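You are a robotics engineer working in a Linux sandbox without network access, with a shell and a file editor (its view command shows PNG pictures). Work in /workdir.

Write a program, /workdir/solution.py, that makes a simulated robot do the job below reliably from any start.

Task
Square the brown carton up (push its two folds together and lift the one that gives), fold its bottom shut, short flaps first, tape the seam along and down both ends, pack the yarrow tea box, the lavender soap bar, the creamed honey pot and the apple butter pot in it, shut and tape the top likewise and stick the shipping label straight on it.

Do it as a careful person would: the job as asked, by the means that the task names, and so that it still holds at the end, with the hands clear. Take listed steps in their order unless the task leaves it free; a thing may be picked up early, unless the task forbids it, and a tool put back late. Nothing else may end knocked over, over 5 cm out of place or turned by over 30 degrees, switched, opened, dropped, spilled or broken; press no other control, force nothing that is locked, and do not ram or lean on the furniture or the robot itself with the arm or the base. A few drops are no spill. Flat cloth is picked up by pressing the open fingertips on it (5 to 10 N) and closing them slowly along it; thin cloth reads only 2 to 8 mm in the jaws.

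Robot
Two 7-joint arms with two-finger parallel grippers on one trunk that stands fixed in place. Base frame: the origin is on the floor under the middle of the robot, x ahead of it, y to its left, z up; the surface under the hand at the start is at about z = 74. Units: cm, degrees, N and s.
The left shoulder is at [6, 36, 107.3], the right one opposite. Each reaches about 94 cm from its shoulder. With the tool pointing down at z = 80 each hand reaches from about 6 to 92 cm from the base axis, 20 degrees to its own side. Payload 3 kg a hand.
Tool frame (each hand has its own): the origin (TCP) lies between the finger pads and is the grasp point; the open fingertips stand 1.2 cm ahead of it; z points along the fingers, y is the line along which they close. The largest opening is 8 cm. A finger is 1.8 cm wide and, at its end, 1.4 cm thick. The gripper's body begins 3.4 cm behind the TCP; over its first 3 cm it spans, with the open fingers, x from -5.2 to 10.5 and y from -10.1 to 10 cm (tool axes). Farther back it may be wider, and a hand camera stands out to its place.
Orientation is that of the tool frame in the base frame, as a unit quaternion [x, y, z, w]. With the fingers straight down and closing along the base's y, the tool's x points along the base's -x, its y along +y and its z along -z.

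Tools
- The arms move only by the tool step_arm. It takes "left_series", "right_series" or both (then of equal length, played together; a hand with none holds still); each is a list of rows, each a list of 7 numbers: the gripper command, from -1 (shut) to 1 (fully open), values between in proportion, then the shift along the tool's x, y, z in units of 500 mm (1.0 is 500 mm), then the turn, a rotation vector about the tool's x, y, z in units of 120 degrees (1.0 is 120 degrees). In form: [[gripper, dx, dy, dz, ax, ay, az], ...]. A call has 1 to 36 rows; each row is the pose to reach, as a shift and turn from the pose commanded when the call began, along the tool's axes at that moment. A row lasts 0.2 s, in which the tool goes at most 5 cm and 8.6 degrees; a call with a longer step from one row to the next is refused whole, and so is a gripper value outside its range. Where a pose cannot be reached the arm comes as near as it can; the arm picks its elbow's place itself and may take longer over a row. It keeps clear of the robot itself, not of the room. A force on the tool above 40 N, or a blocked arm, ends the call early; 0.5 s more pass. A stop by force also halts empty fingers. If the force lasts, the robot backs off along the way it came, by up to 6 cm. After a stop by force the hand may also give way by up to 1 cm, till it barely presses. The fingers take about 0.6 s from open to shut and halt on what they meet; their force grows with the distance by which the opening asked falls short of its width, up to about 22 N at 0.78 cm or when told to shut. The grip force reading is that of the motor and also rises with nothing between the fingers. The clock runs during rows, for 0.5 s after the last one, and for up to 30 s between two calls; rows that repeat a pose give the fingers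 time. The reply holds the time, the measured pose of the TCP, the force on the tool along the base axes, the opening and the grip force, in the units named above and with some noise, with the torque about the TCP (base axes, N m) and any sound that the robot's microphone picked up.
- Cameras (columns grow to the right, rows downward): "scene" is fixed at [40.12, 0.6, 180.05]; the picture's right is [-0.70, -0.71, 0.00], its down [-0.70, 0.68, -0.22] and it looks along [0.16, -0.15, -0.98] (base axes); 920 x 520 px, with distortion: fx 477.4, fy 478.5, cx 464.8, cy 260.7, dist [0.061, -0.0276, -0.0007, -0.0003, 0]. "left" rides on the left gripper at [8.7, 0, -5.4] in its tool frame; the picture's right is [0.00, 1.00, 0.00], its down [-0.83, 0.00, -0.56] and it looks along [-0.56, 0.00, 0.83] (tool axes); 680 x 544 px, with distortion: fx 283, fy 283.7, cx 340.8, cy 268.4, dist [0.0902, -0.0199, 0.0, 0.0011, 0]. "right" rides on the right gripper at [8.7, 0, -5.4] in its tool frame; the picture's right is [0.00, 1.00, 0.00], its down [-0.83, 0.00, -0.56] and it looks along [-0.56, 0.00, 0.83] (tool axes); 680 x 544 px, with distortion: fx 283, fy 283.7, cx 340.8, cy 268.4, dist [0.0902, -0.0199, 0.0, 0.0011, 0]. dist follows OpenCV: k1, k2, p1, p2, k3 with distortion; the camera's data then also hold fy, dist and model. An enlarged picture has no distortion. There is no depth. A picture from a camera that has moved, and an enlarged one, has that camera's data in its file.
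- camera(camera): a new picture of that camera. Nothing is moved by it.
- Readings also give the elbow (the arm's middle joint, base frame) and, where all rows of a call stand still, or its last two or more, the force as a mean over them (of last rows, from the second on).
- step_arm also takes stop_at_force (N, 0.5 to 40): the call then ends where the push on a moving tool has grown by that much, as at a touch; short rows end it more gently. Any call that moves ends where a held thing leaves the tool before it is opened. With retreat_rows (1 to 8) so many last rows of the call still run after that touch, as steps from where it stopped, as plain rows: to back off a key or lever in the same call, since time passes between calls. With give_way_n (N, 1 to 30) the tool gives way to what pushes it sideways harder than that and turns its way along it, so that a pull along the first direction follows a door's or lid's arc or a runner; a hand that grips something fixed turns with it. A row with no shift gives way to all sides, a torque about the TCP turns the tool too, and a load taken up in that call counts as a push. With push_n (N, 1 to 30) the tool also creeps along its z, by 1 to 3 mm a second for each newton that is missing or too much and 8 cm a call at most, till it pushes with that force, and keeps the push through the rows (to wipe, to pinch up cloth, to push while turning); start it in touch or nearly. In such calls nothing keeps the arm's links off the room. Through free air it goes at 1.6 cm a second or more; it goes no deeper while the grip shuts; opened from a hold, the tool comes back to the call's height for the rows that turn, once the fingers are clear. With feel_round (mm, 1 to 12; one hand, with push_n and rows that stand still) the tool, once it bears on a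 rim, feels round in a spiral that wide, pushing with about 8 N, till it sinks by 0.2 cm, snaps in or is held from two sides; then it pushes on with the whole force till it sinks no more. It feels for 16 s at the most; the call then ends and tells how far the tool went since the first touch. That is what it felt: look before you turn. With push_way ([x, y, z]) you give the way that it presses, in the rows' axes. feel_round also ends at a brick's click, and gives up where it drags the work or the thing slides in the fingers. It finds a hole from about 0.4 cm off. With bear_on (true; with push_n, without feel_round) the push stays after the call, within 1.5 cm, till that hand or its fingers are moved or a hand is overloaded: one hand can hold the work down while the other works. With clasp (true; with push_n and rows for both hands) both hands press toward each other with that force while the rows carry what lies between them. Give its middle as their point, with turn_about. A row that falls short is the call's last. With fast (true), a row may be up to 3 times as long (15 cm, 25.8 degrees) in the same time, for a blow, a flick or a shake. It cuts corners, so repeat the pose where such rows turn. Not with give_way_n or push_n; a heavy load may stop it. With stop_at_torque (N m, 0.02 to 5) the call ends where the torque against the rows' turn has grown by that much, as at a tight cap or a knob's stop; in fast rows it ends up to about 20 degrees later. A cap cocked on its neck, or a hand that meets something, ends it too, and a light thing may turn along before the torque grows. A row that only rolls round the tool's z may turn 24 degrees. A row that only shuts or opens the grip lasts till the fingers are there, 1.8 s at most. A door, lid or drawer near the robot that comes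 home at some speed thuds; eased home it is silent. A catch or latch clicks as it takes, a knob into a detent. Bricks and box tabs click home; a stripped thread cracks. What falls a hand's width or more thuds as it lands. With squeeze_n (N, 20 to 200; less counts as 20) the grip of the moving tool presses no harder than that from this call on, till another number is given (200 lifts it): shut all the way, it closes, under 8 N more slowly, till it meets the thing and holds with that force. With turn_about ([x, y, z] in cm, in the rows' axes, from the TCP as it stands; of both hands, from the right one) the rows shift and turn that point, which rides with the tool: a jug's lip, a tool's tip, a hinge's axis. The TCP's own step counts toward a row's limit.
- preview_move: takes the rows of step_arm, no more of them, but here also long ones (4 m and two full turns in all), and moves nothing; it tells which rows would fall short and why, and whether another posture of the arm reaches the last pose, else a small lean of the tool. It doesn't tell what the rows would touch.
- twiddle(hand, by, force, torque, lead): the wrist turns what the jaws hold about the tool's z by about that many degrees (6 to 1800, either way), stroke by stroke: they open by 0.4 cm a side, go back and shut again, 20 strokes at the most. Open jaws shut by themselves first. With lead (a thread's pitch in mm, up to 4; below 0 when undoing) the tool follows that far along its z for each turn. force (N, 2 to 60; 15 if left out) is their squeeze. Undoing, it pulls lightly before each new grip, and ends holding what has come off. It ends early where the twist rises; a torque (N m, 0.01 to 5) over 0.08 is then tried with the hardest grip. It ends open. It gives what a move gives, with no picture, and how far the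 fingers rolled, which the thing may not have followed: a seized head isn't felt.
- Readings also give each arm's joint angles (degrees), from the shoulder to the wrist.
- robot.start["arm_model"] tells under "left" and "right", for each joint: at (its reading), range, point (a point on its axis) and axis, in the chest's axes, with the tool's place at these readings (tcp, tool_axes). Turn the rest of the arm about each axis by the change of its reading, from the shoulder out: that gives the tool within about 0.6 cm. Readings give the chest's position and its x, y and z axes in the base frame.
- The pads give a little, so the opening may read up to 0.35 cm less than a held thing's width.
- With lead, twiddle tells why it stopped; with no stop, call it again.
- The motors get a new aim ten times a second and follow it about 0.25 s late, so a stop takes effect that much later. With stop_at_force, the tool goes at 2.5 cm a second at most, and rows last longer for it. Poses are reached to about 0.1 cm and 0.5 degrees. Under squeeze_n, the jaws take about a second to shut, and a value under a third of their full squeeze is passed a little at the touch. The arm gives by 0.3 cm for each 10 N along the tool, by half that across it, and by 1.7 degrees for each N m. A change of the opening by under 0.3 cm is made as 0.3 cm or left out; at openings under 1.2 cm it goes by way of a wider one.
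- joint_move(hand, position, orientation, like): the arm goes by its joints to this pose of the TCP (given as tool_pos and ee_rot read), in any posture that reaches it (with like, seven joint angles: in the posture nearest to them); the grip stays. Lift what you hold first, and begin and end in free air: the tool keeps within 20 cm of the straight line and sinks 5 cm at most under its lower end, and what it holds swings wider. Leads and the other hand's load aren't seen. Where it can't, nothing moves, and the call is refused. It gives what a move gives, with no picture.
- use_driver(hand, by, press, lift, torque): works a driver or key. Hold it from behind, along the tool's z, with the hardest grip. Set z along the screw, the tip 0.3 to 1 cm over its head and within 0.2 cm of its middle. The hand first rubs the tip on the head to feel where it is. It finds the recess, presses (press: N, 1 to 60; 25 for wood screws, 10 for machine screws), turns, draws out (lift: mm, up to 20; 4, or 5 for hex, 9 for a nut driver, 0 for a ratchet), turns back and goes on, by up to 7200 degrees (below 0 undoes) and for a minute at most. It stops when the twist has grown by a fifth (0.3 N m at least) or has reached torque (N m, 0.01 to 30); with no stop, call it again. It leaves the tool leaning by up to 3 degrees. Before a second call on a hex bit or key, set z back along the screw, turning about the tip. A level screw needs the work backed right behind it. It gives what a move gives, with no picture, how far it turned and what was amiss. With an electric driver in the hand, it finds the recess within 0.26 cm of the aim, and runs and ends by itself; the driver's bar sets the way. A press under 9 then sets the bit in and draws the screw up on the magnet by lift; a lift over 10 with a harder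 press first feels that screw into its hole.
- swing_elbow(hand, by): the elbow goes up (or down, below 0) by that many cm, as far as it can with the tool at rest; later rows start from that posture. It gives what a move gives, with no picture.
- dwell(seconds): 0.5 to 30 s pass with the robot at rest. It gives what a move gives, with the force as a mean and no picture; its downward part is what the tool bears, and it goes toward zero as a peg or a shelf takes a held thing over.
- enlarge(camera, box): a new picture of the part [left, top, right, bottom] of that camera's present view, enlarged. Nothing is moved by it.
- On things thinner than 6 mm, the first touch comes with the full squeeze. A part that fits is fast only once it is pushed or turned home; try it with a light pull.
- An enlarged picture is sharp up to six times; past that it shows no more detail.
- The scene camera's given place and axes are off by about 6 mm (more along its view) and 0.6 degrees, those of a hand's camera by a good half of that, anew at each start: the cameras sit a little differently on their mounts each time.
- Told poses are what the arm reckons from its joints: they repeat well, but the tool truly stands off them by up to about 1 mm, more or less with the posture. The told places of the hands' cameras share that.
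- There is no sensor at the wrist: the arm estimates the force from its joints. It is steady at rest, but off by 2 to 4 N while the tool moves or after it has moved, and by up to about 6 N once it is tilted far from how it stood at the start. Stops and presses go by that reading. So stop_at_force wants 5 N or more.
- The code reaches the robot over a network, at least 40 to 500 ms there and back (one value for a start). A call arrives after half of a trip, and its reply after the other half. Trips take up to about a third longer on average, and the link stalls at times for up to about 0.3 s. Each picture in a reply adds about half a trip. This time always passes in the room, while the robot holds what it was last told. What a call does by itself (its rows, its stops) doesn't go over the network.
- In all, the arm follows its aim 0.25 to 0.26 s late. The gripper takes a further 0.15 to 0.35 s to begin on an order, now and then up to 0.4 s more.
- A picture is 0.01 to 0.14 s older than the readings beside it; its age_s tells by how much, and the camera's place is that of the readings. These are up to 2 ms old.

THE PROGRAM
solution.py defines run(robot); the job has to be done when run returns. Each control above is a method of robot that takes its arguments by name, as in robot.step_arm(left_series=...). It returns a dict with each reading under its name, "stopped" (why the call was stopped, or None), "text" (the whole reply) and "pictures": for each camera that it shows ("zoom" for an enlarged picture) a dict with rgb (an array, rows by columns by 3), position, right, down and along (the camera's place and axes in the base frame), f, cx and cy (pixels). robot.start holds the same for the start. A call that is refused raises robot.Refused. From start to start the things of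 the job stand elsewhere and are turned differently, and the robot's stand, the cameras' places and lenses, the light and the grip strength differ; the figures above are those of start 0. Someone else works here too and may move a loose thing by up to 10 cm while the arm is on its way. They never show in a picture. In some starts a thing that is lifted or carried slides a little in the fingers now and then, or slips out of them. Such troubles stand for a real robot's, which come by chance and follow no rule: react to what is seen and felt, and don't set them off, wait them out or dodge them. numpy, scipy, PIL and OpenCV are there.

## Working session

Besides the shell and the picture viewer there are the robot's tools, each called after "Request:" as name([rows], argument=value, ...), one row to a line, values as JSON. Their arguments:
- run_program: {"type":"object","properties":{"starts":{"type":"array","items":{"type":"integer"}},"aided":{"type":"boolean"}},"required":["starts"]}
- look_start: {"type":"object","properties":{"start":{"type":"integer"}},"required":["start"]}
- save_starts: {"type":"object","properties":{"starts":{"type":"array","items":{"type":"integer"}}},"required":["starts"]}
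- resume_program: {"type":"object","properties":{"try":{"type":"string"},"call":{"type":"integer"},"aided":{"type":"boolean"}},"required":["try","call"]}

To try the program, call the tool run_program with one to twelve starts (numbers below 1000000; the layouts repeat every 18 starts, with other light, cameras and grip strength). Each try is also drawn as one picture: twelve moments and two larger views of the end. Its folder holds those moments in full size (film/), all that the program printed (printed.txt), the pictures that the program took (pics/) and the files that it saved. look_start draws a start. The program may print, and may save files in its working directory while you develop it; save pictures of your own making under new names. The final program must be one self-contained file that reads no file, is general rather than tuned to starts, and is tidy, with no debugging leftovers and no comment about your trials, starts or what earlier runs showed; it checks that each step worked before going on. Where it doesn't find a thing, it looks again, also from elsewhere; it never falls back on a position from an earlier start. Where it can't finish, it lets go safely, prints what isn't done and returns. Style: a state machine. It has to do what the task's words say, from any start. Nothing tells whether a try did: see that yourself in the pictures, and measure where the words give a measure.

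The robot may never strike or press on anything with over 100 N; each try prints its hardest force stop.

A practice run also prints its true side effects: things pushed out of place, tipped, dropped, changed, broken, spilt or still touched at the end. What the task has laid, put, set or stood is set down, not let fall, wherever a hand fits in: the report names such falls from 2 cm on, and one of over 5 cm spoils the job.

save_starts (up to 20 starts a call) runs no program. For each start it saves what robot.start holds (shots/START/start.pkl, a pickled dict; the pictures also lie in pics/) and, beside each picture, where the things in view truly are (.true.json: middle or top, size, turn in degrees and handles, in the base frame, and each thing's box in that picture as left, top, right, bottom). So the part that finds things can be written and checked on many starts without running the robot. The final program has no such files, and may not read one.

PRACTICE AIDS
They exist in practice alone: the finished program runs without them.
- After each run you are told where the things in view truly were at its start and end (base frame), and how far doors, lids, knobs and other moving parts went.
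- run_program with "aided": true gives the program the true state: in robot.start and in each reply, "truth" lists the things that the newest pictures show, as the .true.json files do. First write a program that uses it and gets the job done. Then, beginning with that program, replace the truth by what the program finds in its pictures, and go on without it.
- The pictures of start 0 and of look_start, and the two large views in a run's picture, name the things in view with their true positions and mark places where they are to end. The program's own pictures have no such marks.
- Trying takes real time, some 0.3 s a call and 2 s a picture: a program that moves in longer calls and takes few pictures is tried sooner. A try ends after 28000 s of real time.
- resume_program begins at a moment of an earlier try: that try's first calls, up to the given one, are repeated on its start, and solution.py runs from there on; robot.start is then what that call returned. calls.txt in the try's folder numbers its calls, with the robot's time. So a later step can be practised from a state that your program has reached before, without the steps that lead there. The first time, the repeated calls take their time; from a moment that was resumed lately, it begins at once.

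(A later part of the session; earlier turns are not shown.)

```bash
cd /workdir; cat src/5_moves*
```

```text
# ------------------------------------------------------------------------------------ paths of the hands

FINGER_EDGE = np.array([-0.9, 0, 1.2])
HOVER = 14.0

# Where the flaps spring back to after each move.
LONG_SPREAD = dict(right=-70, left=-70)
SHORT_SHUT = dict(far=89, near=89)
LONG_AJAR = dict(right=45, left=45)
ALL_SHUT = dict(right=90, far=90, left=90, near=90)


class Move(NamedTuple):
    """What both hands do, with this opening, to bring the carton from a start to a goal."""
    start: Carton
    goal: Carton
    opening: float
    legs: list
    touching: tuple = (CARTON,)

    def carton_balls(self):
        way = self.start.way_to(self.goal, 4, 12) if self.start.stance == self.goal.stance else []
        return np.vstack([where.balls() for where in way + [self.goal]])


def leaning(camera_side, lean):
    """The tool points down and leans away from its camera's side by this angle."""
    return frame(-Z * cos(lean) + camera_side * sin(lean), x=camera_side)


def drag_flat(carton, goal, lean):
    """Both hands press on the flat carton and slide it to the goal."""
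    def pads(hand, where, height):
        return Pose.placing(TIP, where.at(7.5 - 15 * SIDE[hand], 0, TABLE + 2 * CARD + height), leaning(-SIDE[hand] * where.ahead, lean))

    legs = [both(lambda hand: [pads(hand, carton, HOVER + 2), pads(hand, carton, 2)]),
            both(lambda hand: [pads(hand, carton, -0.35)], 0.5),
            both(lambda hand: [pads(hand, where, -0.35) for where in carton.way_to(goal)], 1.5),
            both(lambda hand: [pads(hand, goal, 1.5)], 0.7),
            both(lambda hand: [pads(hand, goal, HOVER + 2)])]
    return Move(carton, goal, 5.2, legs)


def fold_stop(carton, shift=0.0, lean=8.0):
    """The left fingers stand against the fold that stays on the table."""
    height = np.interp(lean, [8, 29], [0.45, 1.1])
    return Pose.placing(FINGER_EDGE, carton.at(shift - LENGTH / 2 - 0.4, 0, TABLE + height), leaning(-carton.ahead, -lean))


def push_folds(carton, harder=0.0):
    """The hands push the two folds together, and the right one lifts its fold until the carton gapes."""
    def fold(inward, height):
        return Pose.placing(FINGER_EDGE, carton.at(LENGTH / 2 + WIDTH + 0.4 - inward, 0, TABLE + 0.4 + height),
                            leaning(carton.ahead, 6))

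    def arc(angle, slack=0.0):
        return fold(1 + WIDTH * (1 - cos(angle)) - 0.35 * sin(angle) - slack, WIDTH * (sin(angle) - 0.035))

    stop, wide = fold_stop(carton), fold_stop(carton, -0.5)
    squeeze = [fold(inward + harder, height) for inward, height in ((1.5, 0), (1.9, 0.7), (2.3, 1.4), (2.7, 2.1), (3.0, 2.8))]
    rise = [arc(angle) for angle in steps(25, 60, 5)]
    sink = [arc(angle, 0.3) for angle in steps(55, 20, 5)] + [arc(20, 2)]
    legs = [Leg({LEFT: [wide.raised(HOVER + 6), wide.raised(2.5)], RIGHT: [fold(-0.5, HOVER + 6), fold(-0.5, 2.5)]}),
            Leg({LEFT: [wide, stop], RIGHT: [fold(-0.5, 0), fold(0, 0)]}, 0.8),
            Leg({LEFT: [stop] * len(squeeze), RIGHT: squeeze}, 0.25),
            Leg({LEFT: [stop] * len(rise), RIGHT: rise}, 0.8),
            Leg({LEFT: [stop] * len(sink), RIGHT: sink}, 1.5),
            Leg({LEFT: [wide.raised(2), wide.raised(HOVER + 6)], RIGHT: [arc(20, 2).raised(2), arc(20, 2).raised(HOVER)]})]
    return Move(carton, replace(carton, corner=15), 5.2, legs)


def square_up(carton, along, hold=10):
    """The right fingers cradle the lifted fold and lead it over, past square, so that the carton springs back to square.
    The left hand pushes the carton so far along meanwhile, and holds it until its own friction does."""
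    R = frame(-Z - 0.3 * carton.ahead, y=-carton.ahead)
    gape = min(carton.corner, 80)

    def shift(angle):
        return np.interp(angle, [gape + 4, max(60, gape + 8)], [0, along])

    def cradle(angle, outward, height):
        fold = carton.at(shift(angle) + LENGTH / 2 + WIDTH * cos(angle) + 0.3 + outward, 0,
                         TABLE + 2 * CARD + WIDTH * sin(angle) + height)
        return Pose.placing(np.array([0, -3.0, -0.6]), fold, R)

    def stop(angle):
        return fold_stop(carton, shift(angle), np.interp(angle, [56, 82], [8, 29]))

    wide, rise = stop(gape).moved(-0.5 * carton.ahead), steps(gape, 88, 4)
    aside = stop(88).moved(4 * Z - 4 * carton.ahead)
    clear = fold_stop(carton, -4).raised(HOVER + 6)
    over, free = steps(88, 134, 4), cradle(134, -0.3, -0.8)
    legs = [Leg({LEFT: [wide.raised(HOVER + 6), wide.raised(2.5)], RIGHT: [cradle(gape, 1.2, HOVER + 2), cradle(gape, 1.2, 3)]}),
            Leg({LEFT: [wide, stop(gape)], RIGHT: [cradle(gape, 1.2, 0.2), cradle(gape, -0.5, 0.2)]}, 0.6),
            Leg({LEFT: [stop(angle) for angle in rise], RIGHT: [cradle(angle, -0.35, 0.15) for angle in rise]}, 1.0, swing=3),
            Leg({LEFT: [stop(88)], RIGHT: [cradle(88, -0.3, -0.9)]}, 0.3),
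            Leg({LEFT: [aside, aside.raised(6), clear], RIGHT: [cradle(88, -0.3, -0.9)] * 3}, 2.5),
            Leg({LEFT: [clear] * len(over), RIGHT: [cradle(angle, -0.3, -0.8) for angle in over]}, 1.0, wait=hold),
            Leg({LEFT: [clear], RIGHT: [free.moved(10 * Z + 4 * carton.ahead)]}, 0.6),
            Leg({LEFT: [clear], RIGHT: [free.moved(22 * Z + 6 * carton.ahead)]})]
    return Move(carton, carton.put(carton.at(along, 0, 0), corner=92), 6, legs)


def roll(start, take, goal, put, half, angle, pitches):
    """The hands clasp two walls at the height `take`, lift the carton, roll it away from the robot about the line
    between them, and set it down at the height `put`. Start and goal are the middle of that line, and head across it."""
    def clasp(hand, where, height, rolled, slack):
        pitch, inward = np.interp(rolled, [0, angle], pitches), -SIDE[hand] * where.aside
        up, edge = turn(where.aside, rolled) @ Z, 0.9 * np.clip(pitch / 3, -1, 1)
        wall = where.at(0, SIDE[hand] * (half + CARD + slack), height)
        return Pose.placing(np.array([-edge, 0, 1.2]), wall + edge * up, frame(inward * cos(pitch) - up * sin(pitch), x=-up))

    def watch(hand):
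        above = clasp(hand, start, take + HOVER, 0, 4)
        return Pose(above.p + 4 * Z, leaning(SIDE[hand] * start.aside, -45))

    high = TABLE + 20
    return [both(lambda hand: [watch(hand), clasp(hand, start, take + HOVER, 0, 4), clasp(hand, start, take, 0, 2.5)]),
            both(lambda hand: [clasp(hand, start, take, 0, -0.7)], 0.5),
            both(lambda hand: [clasp(hand, start, high, 0, -0.7)], 1.0),
            both(lambda hand: [clasp(hand, where, high, 0, -0.7) for where in start.way_to(goal)], 1.0, 0, 3),
            both(lambda hand: [clasp(hand, goal, high, rolled, -0.7) for rolled in steps(0, angle, 6)], 1.0, 0, 4),
            both(lambda hand: [clasp(hand, goal, put + 1.5, angle, -0.7)], 1.5),
            both(lambda hand: [clasp(hand, goal, put, angle, -0.7)], 0.4),
            both(lambda hand: [clasp(hand, goal, put, angle, 2)], 1.0),
            both(lambda hand: [clasp(hand, goal, put + 18, angle, 5)])]


def stand_up(carton, goal):
    """The lying carton is clasped by its short walls and stood on its top flaps."""
    up_the_wall = 12.0
    start = Thing(*carton.at(up_the_wall * cos(carton.corner), 0, 0)[:2], carton.yaw + 90)
    end = Thing(*goal.at(0, WIDTH / 2 - up_the_wall, 0)[:2], goal.yaw - 90)
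    take, put = TABLE + CARD + up_the_wall * sin(carton.corner), TABLE + FLAP + WALL / 2 + 0.05
    return Move(carton, goal, 6, roll(start, take, end, put, LENGTH / 2, 90, (6, 0)))


def turn_over(carton, site):
    """The carton is clasped by its long walls and stood on its taped bottom."""
    under_rim, goal = 7.4, replace(site, stance=UPRIGHT)
    return Move(carton, goal, OPEN, roll(carton, carton.rim - under_rim, goal, TABLE + CARD + under_rim + 0.05, WIDTH / 2, 180, (13, -13)))


def on_flap(hinge, out, angle, reach, lean, face=1, slack=0.0):
    """The fingertips on the outer (1) or inner (-1) face of a flap, this far from its hinge."""
    way, normal = Z * cos(angle) - out * sin(angle), out * cos(angle) + Z * sin(angle)
    tip = hinge + reach * way + face * normal * (CARD / 2 + slack + 0.9 * abs(cos(angle + lean)))
    return Pose.placing(TIP, tip, leaning(out, -lean))


def long_hinge(carton, hand):
    return carton.at(0, SIDE[hand] * (WIDTH + CARD) / 2, carton.rim), SIDE[hand] * carton.aside


def spread_long_flaps(carton, site):
    """The hands bend the long flaps out of the way from inside, and bring the carton to the site by them."""
    def inside(hand, where, angle, slack=0.0):
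        return on_flap(*long_hinge(where, hand), angle, 6.5, 15, -1, slack)

    def entry(hand):
        return inside(hand, carton, np.clip(carton.left if hand == LEFT else carton.right, -35, 25), 1.5)

    goal = carton.put(site.place, yaw=site.yaw, **LONG_SPREAD)
    legs = [both(lambda hand: [entry(hand).raised(HOVER), entry(hand).raised(3)]),
            both(lambda hand: [entry(hand)] + [inside(hand, carton, angle) for angle in (-35, -40)], 1.2),
            both(lambda hand: [inside(hand, where, -40) for where in carton.way_to(goal)], 1.5, 0, 4),
            both(lambda hand: [inside(hand, goal, angle) for angle in steps(-40, -120, 8)], 1.6, 5),
            both(lambda hand: [inside(hand, goal, angle) for angle in steps(-110, -50, 10)], 1.6),
            both(lambda hand: [inside(hand, goal, -50).raised(HOVER)])]
    return Move(carton, goal, OPEN, legs)


def fold_short_flaps(carton, hold=8):
    """The hands fold the short flaps far past shut, so that they spring back to shut."""
    def outside(hand, angle, slack=0.0):
        end = SIDE[hand] * np.sign(carton.yaw)
        hinge = carton.at(end * (LENGTH + CARD) / 2, 0, carton.rim - CARD)
        return on_flap(hinge, end * carton.ahead, angle, np.interp(angle, [100, 150], [4.6, 3.6]),
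                       np.interp(angle, [100, 140], [12, 5]), 1, slack)

    first = min(carton.far, carton.near, 60)
    legs = [both(lambda hand: [outside(hand, first, 1.8).raised(HOVER), outside(hand, first, 1.8).raised(4)]),
            both(lambda hand: [outside(hand, first, 1.8)], 2),
            both(lambda hand: [outside(hand, angle) for angle in steps(first, 155, 8)], 1.6, hold),
            both(lambda hand: [outside(hand, angle) for angle in steps(155, 60, 10)], 1.6),
            both(lambda hand: [outside(hand, 60).raised(HOVER)])]
    return Move(carton, replace(carton, **SHORT_SHUT), OPEN, legs)


def fold_long_flaps(carton, site, hold=18):
    """The hands raise the long flaps by their edges, bring the carton to the site by them and hold them shut.
    While the flaps lean out the fingers stay upright, or they would wedge the light carton off the table."""
    def outside(hand, where, angle, slack=0.0):
        hinge, out = long_hinge(where, hand)
        lean, reach = np.interp(angle, [-15, 5, 30, 80], [0, 22, 22, 30]), np.interp(angle, [-30, 0], [7.0, 6.5])
        if angle > -lean:
            return on_flap(hinge, out, angle, reach, lean, 1, slack)
        R = leaning(out, -lean)
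        edge = hinge + FLAP * (Z * cos(angle) - out * sin(angle))
        return Pose.placing(TIP, edge + R @ [1.08 + slack, 0, FLAP - reach], R)

    first = float(np.clip(min(carton.left, carton.right) - 5, -75, -10))
    goal = carton.put(site.place, yaw=site.yaw, **LONG_AJAR)
    legs = [both(lambda hand: [outside(hand, carton, first, 1.5).raised(height) for height in (HOVER + 2, 4)]),
            both(lambda hand: [outside(hand, carton, first, 1.5)], 2),
            both(lambda hand: [outside(hand, carton, angle) for angle in steps(first, 0, 7)], 1.2),
            both(lambda hand: [outside(hand, where, 0) for where in carton.way_to(goal)], 1.5, 0, 4),
            both(lambda hand: [outside(hand, goal, angle) for angle in steps(0, 92, 7.5)], 1.0, hold),
            both(lambda hand: [outside(hand, goal, angle) for angle in steps(80, 30, 10)], 1.6),
            both(lambda hand: [outside(hand, goal, 30).raised(HOVER)])]
    return Move(carton, goal, OPEN, legs)


def on_lid(carton, ahead, aside, height, R):
    return Pose.placing(TIP, carton.at(ahead, aside, carton.lid + height), R)


# The gun is taken with the tool pitched; its weight then turns it until its handle rests on the hand's camera.
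GUN_GRASP, GUN_PITCH, GUN_REST = (-3.7, -1.7), 15.0, 19.0
ROLLER = np.array([-17.8 * cos(GUN_REST), -3.05, 17.8 * sin(GUN_REST)])
GUN_BALLS = np.array([(-7.4 * cos(GUN_REST), 2.45, 7.4 * sin(GUN_REST), 6.0), (*ROLLER, 2.0)])


def fetch_gun(gun):
    """Gives the legs to reach for the gun, to lift it, to lay it back and to leave it."""
    grasp = Pose(gun.at(*GUN_GRASP, Gun.AXIS), leaning(-gun.ahead, -GUN_PITCH))
    return ([Leg({RIGHT: [grasp.raised(HOVER), grasp.raised(4)]}), Leg({RIGHT: [grasp]}, 0.5)],
            [Leg({RIGHT: [grasp.raised(4)]}, 1.0), Leg({RIGHT: [grasp.raised(30)]}, 2.5)],
            [Leg({RIGHT: [grasp.raised(30), grasp.raised(4)]}, 2.5, swing=5), Leg({RIGHT: [grasp]}, 0.4)],
            [Leg({RIGHT: [grasp.raised(4)]}, 1.5), Leg({RIGHT: [grasp.raised(HOVER + 6)]})])


class Taping(NamedTuple):
    hover: list
    to_far_end: list
    to_lid: list
    far_half: list
    to_near_end: list
    down_near_end: list
    cuts: list
    leave: list


def tape_seam(carton, shift=0):
    """The left fingers straddle the seam and hold both flaps down, while the gun goes up the far end and over the lid.
    Then they move to the left flap to steady the carton, and the gun goes down the near end and tips to cut the tape.
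    The gun's path is shifted by what its roller has felt."""
    def gun(ahead, height, lean):
        R = turn(carton.aside, -lean) @ frame(carton.aside * cos(GUN_REST) - Z * sin(GUN_REST), x=Z)
        return Pose.placing(ROLLER, carton.at(ahead, 0, carton.lid + height) + shift, R)

    def straddle(height):
        return on_lid(carton, -9, 0, 0.5 + height, leaning(-carton.ahead, -22))

    def steady(height):
        return on_lid(carton, 6, 6, 0.6 + height, leaning(carton.aside, -28))

    def leg(left, right, step, swing=3):
        count = max(len(left), len(right))
        right = [gun(*stop) for stop in right]
        return Leg({LEFT: left * (count // len(left)), RIGHT: right * (count // len(right))}, step, 0, swing, (GUN_BALLS,))

    above, halfway, past, end = (15, 6, 15), (3.5, 1.15, 13), (-5, 1.15, 25), (-13.25, -5.0)
    holding, steadying = [straddle(-1.2)], [steady(-0.8)]
    far_corner = [(12.7, -2, 12), (12.7, -0.1, 12), (12.9, 0.9, 12), (12.4, 1.35, 15), (11.7, 1.3, 15), (11.5, 1.15, 15)]
    near_corner = [(-9, 1.15, 40), (-12.2, 1.2, 50), (-14.0, 0.9, 50), (-14.0, -0.6, 50), (-13.4, -0.8, 50)]
    aside = [straddle(7).moved(17 * carton.aside), steady(6).moved(9 * carton.aside - 6 * carton.ahead)]
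    return Taping([leg([straddle(HOVER + 2)], [(15, 10, 15)], 3, 5)],
                  [leg([straddle(7)], [above], 3),
                   leg([straddle(0.5), straddle(-0.3), *holding], [above], 0.5),
                   leg(holding, [(15, 0, 12), (14.7, -5.2, 12)], 2),
                   leg(holding, [(12.8, -5.2, 12)], 0.5)],
                  [leg(holding, far_corner, 0.5)],
                  [leg(holding, [halfway], 0.5), leg([straddle(4)], [halfway], 1), leg(aside, [halfway], 4, 8)],
                  [leg([steady(3).moved(3 * carton.aside)], [past], 0.6),
                   leg([steady(0.5), *steadying], [past], 0.4),
                   leg(steadying, near_corner, 0.5, 2)],
                  [leg(steadying, [(-13.25, -1, 50), (*end, 50)], 0.5)],
                  [leg(steadying, [(*end, lean)], 0.5, 2) for lean in (35, 29, 23)],
                  [leg([*steadying, steady(4)], [(-16, -5, 35)], 0.8),
                   leg([steady(HOVER).moved(6 * carton.aside)], [(-16, 7, 25)], 3)])


def whole_taping(carton, gun):
    reach, lift, lower, _ = fetch_gun(gun)
    return Move(carton, replace(carton, sealed=True, **ALL_SHUT), OPEN, sum(tape_seam(carton), reach + lift) + lower, (CARTON, GUN))


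def watch_end(carton, hand, end):
    """The hand's camera looks down on the lid and on one end."""
    return [Leg({hand: [on_lid(carton, 17 * end, 0, 15, leaning(end * carton.ahead, 0))]})]


def carry(good, goal, yaw, goal_yaw, height):
    """The left hand takes the good at about this yaw, and puts it down at about that one. Gives the legs to reach for it,
    to lift and bring it, to lower it and to leave it. A box comes down a little aside, clear of the carton's wall."""
    kind = good.kind

    def holding(thing, about):
        yaw = about if kind.round else about + wrap(thing.yaw - about, 180)
        return Pose(thing.place - kind.off_centre * heading(yaw) + (thing.top - kind.depth) * Z, leaning(-heading(yaw), kind.lean))

    take, put = holding(good, yaw), holding(goal, goal_yaw)
    lifted, aside = take.raised(height), put.moved(-0.4 * kind.off_centre * heading(goal_yaw))
    above = aside.raised(lifted.p[2] - put.p[2])
    over = [Pose(lifted.toward(above, share).p, leaning(-heading(yaw + share * (goal_yaw - yaw)), kind.lean))
            for share in steps(0, 1, 0.125)[1:-1]]
    return ([Leg({LEFT: [take.raised(9), take.raised(3.5)]}), Leg({LEFT: [take]}, 0.5)],
            [Leg({LEFT: [take.raised(2)]}, 1.0), Leg({LEFT: [lifted, *over, above]}, 3.5)],
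            [Leg({LEFT: [aside.raised(6), put.raised(3)]}, 2.5), Leg({LEFT: [put.raised(-0.15)]}, 0.4)],
            [Leg({LEFT: [put.raised(3)]}, 1.5), Leg({LEFT: [put.raised(9), above]})])


def slide(good, goal, hand, yaw, roll):
    """Fingertips press on a good that cannot be taken, and slide it over the table. With a roll, the hand is open
    and presses with its outer finger alone, which reaches farther."""
    R = leaning(-heading(yaw), 0 if roll else 8) @ turn(X, -roll)
    pad = np.array([0, np.sign(roll) * OPEN / 2, 1.2])

    def pads(where, height):
        return Pose.placing(pad, where.place + (good.top + height) * Z, R)

    return [Leg({hand: [pads(good, 10), pads(good, 1.5)]}), Leg({hand: [pads(good, -0.3)]}, 0.4),
            Leg({hand: [pads(goal, -0.3)]}, 0.8), Leg({hand: [pads(goal, 1.5)]}, 0.6), Leg({hand: [pads(goal, 10)]})]


def label_hold(way, pitch):
    return frame(way * cos(pitch) - Z * sin(pitch), x=np.cross(Z, way))


def peel_label(label):
    """The left hand pinches the label's free end and peels it up. Gives the legs before and while it holds it."""
    pinch = Pose.placing(TIP, label.at(1.6 - Label.LENGTH / 2, 0, label.z + 0.6), label_hold(label.ahead, 38))
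    back = pinch.moved(-4 * label.ahead)
    return ([Leg({LEFT: [back.moved(9 * Z - 4 * label.ahead), back]}), Leg({LEFT: [pinch]}, 1.0)],
            [Leg({LEFT: [pinch.moved(up * Z - off * label.ahead) for off, up in ((1, 1), (2, 3), (3, 6), (5, 10))]}, 0.6),
             Leg({LEFT: [pinch.moved(18 * Z - 8 * label.ahead)]}, 2.5)])


LABEL_ASIDE = 4.4


def lay_label(carton):
    """The label's far end comes down first and the rest is rolled on. Gives the legs before and after letting go."""
    def tip(ahead, height, pitch):
        return on_lid(carton, ahead, LABEL_ASIDE, height, label_hold(carton.ahead, pitch))

    return ([Leg({LEFT: [tip(-1, 16, 40)]}, 2.0), Leg({LEFT: [tip(-0.3, 9, 40)]}, 2.0),
             Leg({LEFT: [tip(-0.3, 7.6, 40), tip(-1.8, 5.6, 47), tip(-2.9, 3.2, 54), tip(-3.1, 2.7, 55)]}, 0.6, swing=3)],
            [Leg({LEFT: [tip(-5, 2.9, 55), tip(-9, 4, 55)]}, 0.5), Leg({LEFT: [tip(-9, HOVER, 55)]})])


def press_label(label):
    """The shut fingers press the label down, spot by spot."""
    def pads(ahead, height):
        return Pose.placing(TIP, label.at(ahead, 0, label.z + height), leaning(-label.ahead, 0))

    spots, legs = (4.3, 1.4, -1.4, -4.3), []
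    for ahead in spots:
        legs += [Leg({LEFT: [pads(ahead, 2)]}, 2.5), Leg({LEFT: [pads(ahead, -0.3)]}, 0.4, 0.5), Leg({LEFT: [pads(ahead, 2)]}, 1.0)]
    return [Leg({LEFT: [pads(spots[0], HOVER)]}), *legs, Leg({LEFT: [pads(spots[-1], HOVER)]})]
```

```bash
cd /workdir; head -260 src/6_job*
```

```text
# -------------------------------------------------------------------------------------------- the job

TRIES = 4
SURVEY_POSES = [{LEFT: ((64, 16, 112), 0, 22), RIGHT: ((64, -52, 112), 0, 22)},
                {LEFT: ((64, 2, 110), -85, 10), RIGHT: ((64, -32, 110), 85, 10)},
                {LEFT: ((52, 24, 118), -30, 15), RIGHT: ((52, -40, 118), 30, 15)}]


def cheapest(options, plan_for, enough=3):
    """Of the first few options that can be planned, the one with the cheapest plan, and that plan."""
    plans, troubles = [], [Trouble("there is no place for the move")]
    for option in options:
        try:
            plans.append((option, plan_for(option)))
        except Trouble as trouble:
            troubles.append(trouble)
        if len(plans) == enough:
            break
    if not plans:
        raise max(troubles[::-1], key=lambda trouble: isinstance(trouble, Blocked) and trouble.name in KINDS)
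    return min(plans, key=lambda entry: entry[1].cost)


def opening_moves(flat):
    gaping = push_folds(flat)
    return [gaping, square_up(gaping.goal, 6)]


def folding_moves(fold):
    spread = spread_long_flaps(replace(fold, yaw=72), fold)
    upright = replace(spread.goal, stance=UPRIGHT)
    return [spread, fold_short_flaps(spread.goal), spread_long_flaps(replace(fold, stance=UPRIGHT, yaw=20), fold), fold_short_flaps(upright)]


def taping_moves(fold, tape, gun):
    shut = [fold_long_flaps(replace(fold, stance=stance, **LONG_SPREAD, **SHORT_SHUT), tape) for stance in (INVERTED, UPRIGHT)]
    taped = [whole_taping(move.goal, gun) for move in shut]
    turned = turn_over(taped[0].goal, tape)
    return [*shut, *taped, turned, spread_long_flaps(turned.goal, fold)]


def room_for(moves):
    """The balls near the table that cover the hands and the carton in these moves."""
    balls = np.vstack([part for move in moves for part in (swept(move.legs, move.opening), move.carton_balls())])
    return balls[balls[:, 2] - balls[:, 3] < TABLE + 7]


def grasp_yaws(good):
    """The yaws at which the left hand can take the good."""
    return [yaw for yaw in (range(-210, 91, 30) if good.kind.round else wrap(good.yaw, 180) + np.array([-180, 0, 180])) if -240 < yaw < 110]


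def jaws_for(good):
    return good.kind.size[1] + 1.8


class Job:
    """The states are the methods from `survey` on. Each one does a step and looks at the result; `next_state` then
    tells from what was seen which step is due, so a step that did not work is done again."""

    def __init__(self, robot):
        self.robot, self.things = robot, {}
        self.rig = Rig(robot, self.things)
        self.mounts = {hand: np.zeros(6) for hand in HANDS}
        self.flat_site = self.fold_site = self.tape_site = self.keep_out = None
        self.packed, self.taped, self.label = {}, [], None
        self.in_way, self.needed = None, np.empty((0, 4))
        self.carton_guesses, self.pressed, self.finished = [], False, False
        self.tries, self.attempt = Counter(), 0

    @property
    def carton(self):
        return self.things[CARTON]

    def run(self):
        state = self.survey
        while not self.finished:
            step = state.__name__, len(self.packed), len(self.taped)
            self.attempt, self.tries[step] = self.tries[step], self.tries[step] + 1
            if self.attempt >= TRIES * (3 if state in (self.make_room, self.recover, self.finish) else 1):
                self.finished, state = state == self.finish, self.finish
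                continue
            try:
                state = state() or self.next_state()
            except Trouble as trouble:
                print(f"{state.__name__}: {trouble}")
                state = self.state_after(trouble, state)
        for part in self.not_done():
            print("Not done:", part)

    def next_state(self):
        carton, to_pack = self.carton, self.taped and len(self.packed) < len(KINDS)
        if carton.stance == LYING:
            if carton.corner < 10 and not carton.is_near(self.flat_site, 2.5, 5):
                return self.lay_out
            self.in_way = next((name for name in KINDS if not self.is_handy(self.things[name])), None)
            if self.in_way:
                return self.make_room
            return self.open_up if carton.corner < 10 else self.square if carton.corner < 82 else self.stand
        if carton.stance in self.taped:
            return self.turn if carton.stance == INVERTED else self.finish if self.pressed else self.press if self.label else self.stick
        if carton.sealed:
            return self.tape
        if min(carton.left, carton.right) > 25 and not to_pack:
            return self.tape if min(carton.left, carton.right) > 37 and carton.is_near(self.tape_site, 4, 8) else self.fold_long
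        if min(carton.far, carton.near) > 82 and not to_pack:
            return self.fold_long
        if max(carton.left, carton.right) > -45 or not carton.is_near(self.fold_site, 4, 10):
            return self.spread
        return self.pack if to_pack else self.fold_short

    def state_after(self, trouble, state):
        if state in (self.survey, self.inspect, self.finish):
            return state
        if isinstance(trouble, Blocked) and trouble.name in KINDS:
            self.in_way, self.needed = trouble.name, trouble.balls
            return self.make_room
        return self.next_state() if isinstance(trouble, Moved) else self.recover

    def not_done(self):
        stands = CARTON in self.things and self.carton.stance != LYING
        straight = self.pressed and abs(wrap(self.label.yaw - self.carton.yaw, 180)) < 5
        parts = {"squaring the carton up": stands, "shutting and taping its bottom": INVERTED in self.taped,
                 **{f"packing the {name}": name in self.packed for name in KINDS},
                 "shutting and taping its top": UPRIGHT in self.taped, "sticking the label on straight": straight}
        return [part for part, done in parts.items() if not done]

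    # ---- looking

    def views(self):
        balls = np.vstack([part for hand in HANDS for part in self.rig.balls(hand)])
        return [View(self.robot.camera(camera=hand)["pictures"][hand], hand, self.mounts[hand], balls) for hand in HANDS]

    def views_all_round(self):
        views = []
        for poses in SURVEY_POSES[:2 + (self.attempt > 0)]:
            self.rig.bring({hand: self.rig.natural(hand, Pose(np.array(place, float), leaning(-heading(yaw), lean)))
                            for hand, (place, yaw, lean) in poses.items()})
            views += self.views()
        return views

    def look(self, *names, angles=()):
        """Finds the named things anew, and any loose thing that has left its place in sight."""
        views = self.views()
        for name in [*names, *(name for name in (GUN, *KINDS) if name in self.things and name not in names)]:
            thing, others = self.things[name], shapes_of(self.things, [name])
            if name in names or (is_in_sight(thing, views, others) and not is_there(thing, views, others, 0.5)):
                seen = locate(thing, views, others, angles=angles * (name == CARTON))
                if seen and (name in names or not seen.is_near(thing, 1.5, 10)):
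                    self.things[name] = seen
                elif name in names:
                    raise Lost(f"the {name} is not in sight")
        return views

    def find_carton(self, views):
        """Finds the carton in any of the shapes that its last move may have left it in."""
        others = shapes_of(self.things, [CARTON])
        fits = [locate(guess, views, others, angles=guess.ANGLES) for guess in self.carton_guesses or [self.carton]]
        if not any(fits):
            raise Lost("the carton is not in sight")
        self.things[CARTON] = max(filter(None, fits), key=lambda fit: support(fit, views, others))
        self.carton_guesses = []

    def approach(self, plan, openings, *names):
        """Brings the hands to the start of a move, and looks from there whether the plan still holds."""
        before = dict(self.things)
        self.rig.grip(openings)
        self.rig.begin(plan)
        self.look(*names)
        for name, thing in self.things.items():
            if not thing.is_near(before[name], 2, 8):
                raise Moved(f"the {name} has moved")

    # ---- planning

    def check_way(self, name, balls):
        """Makes sure that the thing comes up against no other where these balls are."""
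        now = self.things[name].balls()
        for other, thing in sorted(self.things.items(), key=lambda entry: entry[0] in KINDS):
            if other not in (name, BENCH) and room(balls, thing.blocks()) < min(0.8, room(now, thing.blocks()) - 0.2):
                raise Blocked(other, balls)

    def plan_move(self, move):
        self.check_way(CARTON, move.carton_balls())
        return self.rig.plan(move.legs, move.opening, move.touching, move.start)

    def cost_of(self, moves):
        """What it costs the arms to make the moves and to clear the goods away for them."""
        balls, goods = room_for(moves), {name: self.things.pop(name) for name in KINDS}
        try:
            return (sum(self.plan_move(move).cost for move in moves)
                    + 8 * sum(room(balls, good.blocks()) < 0.5 for good in goods.values()))
        except Trouble:
            return np.inf
        finally:
            self.things.update(goods)

    def choose_sites(self):
        """Picks where on the bench the carton is opened, where its short flaps are folded and where it is taped."""
        def ranked(sites, moves_at, extra):
            costs = [self.cost_of(moves_at(site)) + extra * np.linalg.norm(site.place - start) for site in sites]
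            return [sites[i] for i in np.argsort(costs) if costs[i] < np.inf]

        xs, gun = max(self.things[BENCH].x + 12, 48) + np.array([0, 4, 8]), self.things[GUN]
        start = self.carton.place
        flats = ranked([Carton(x + 1, y, -90) for x, y in product(xs, range(-34, -9, 3))], opening_moves, 0.1)
        folds = ranked([Carton(x, y, yaw, INVERTED, 90) for x, y, yaw in product(xs, range(-29, -12, 4), (60, 52))], folding_moves, 0)
        for flat, fold in zip(flats[:1] * 5, folds):
            start = fold.place
            sites = [fold.put(fold.place + (x, y, 0), yaw=20) for x, y in product((-4, 0, 4), (-8, -4, 0, 4)) if fold.x + x >= xs[0]]
            for tape in ranked(sites, lambda site: taping_moves(fold, site, gun), 0.2):
                self.flat_site, self.fold_site, self.tape_site = flat, fold, tape
                self.keep_out = room_for(opening_moves(flat) + folding_moves(fold) + taping_moves(fold, tape, gun))
                return
        raise Trouble("the bench has no room for the carton")

    def plan_take(self, good, touching=(), carton=None):
        """A plan to take the good if it stood there."""
        return cheapest(grasp_yaws(good), lambda yaw: self.rig.plan(
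            carry(good, good, yaw, yaw, 9)[0], jaws_for(good), [good.name, *touching], carton), 1)[1]

    def is_handy(self, good, margin=0.5):
        """Whether a good that stands there is out of the way, and can be taken when it is to be packed."""
        try:
            return (room(self.keep_out, good.blocks()) > margin
                    and bool(self.plan_take(good, KINDS, replace(self.fold_site, stance=UPRIGHT, **LONG_SPREAD))))
        except Trouble:
            return False

    # ---- moves that several states share

    def work(self, moves):
        """Makes the first two-handed move on the carton that can be made, and looks at what came of it."""
        index, plan = cheapest(range(len(moves())), lambda index: self.plan_move(moves()[index]), 1)
        self.approach(plan, dict.fromkeys(HANDS, moves()[index].opening), CARTON)
        move = moves()[index]
        start, goal = self.carton_guesses = [move.start, move.goal]
        self.rig.perform(*move.legs)
        self.rig.trail, self.things[CARTON] = [], goal
        self.look(CARTON, angles=[name for name in goal.ANGLES if abs(getattr(goal, name) - getattr(start, name)) > 3])
        self.carton_guesses = []

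    def take(self, hand, reach, width, **options):
        """Goes down round a thing, feeling for a touch, and grips it."""
        self.rig.perform(*reach[:-1])
        if self.rig.feel(reach[-1], 14):
            raise Trouble("the fingers came down on something")
        self.rig.grip({hand: SHUT}, **options)
        if abs(self.rig.width(hand) - width) > 0.6:
            raise Trouble("the fingers missed their hold")
        self.rig.held[hand] = self.rig.width(hand)

    def set_down(self, hand, lower, opening, leave):
        """Lowers a thing until it bears on what is under it, and only then lets go."""
        self.rig.perform(*lower[:-1])
        self.rig.feel(lower[-1], 10)
        if self.rig.aim[hand].p[2] > lower[-1].poses[hand][-1].p[2] + 1.2:
            raise Trouble("the thing does not go down into its place")
        self.rig.grip({hand: opening})
        self.rig.trail = []
```

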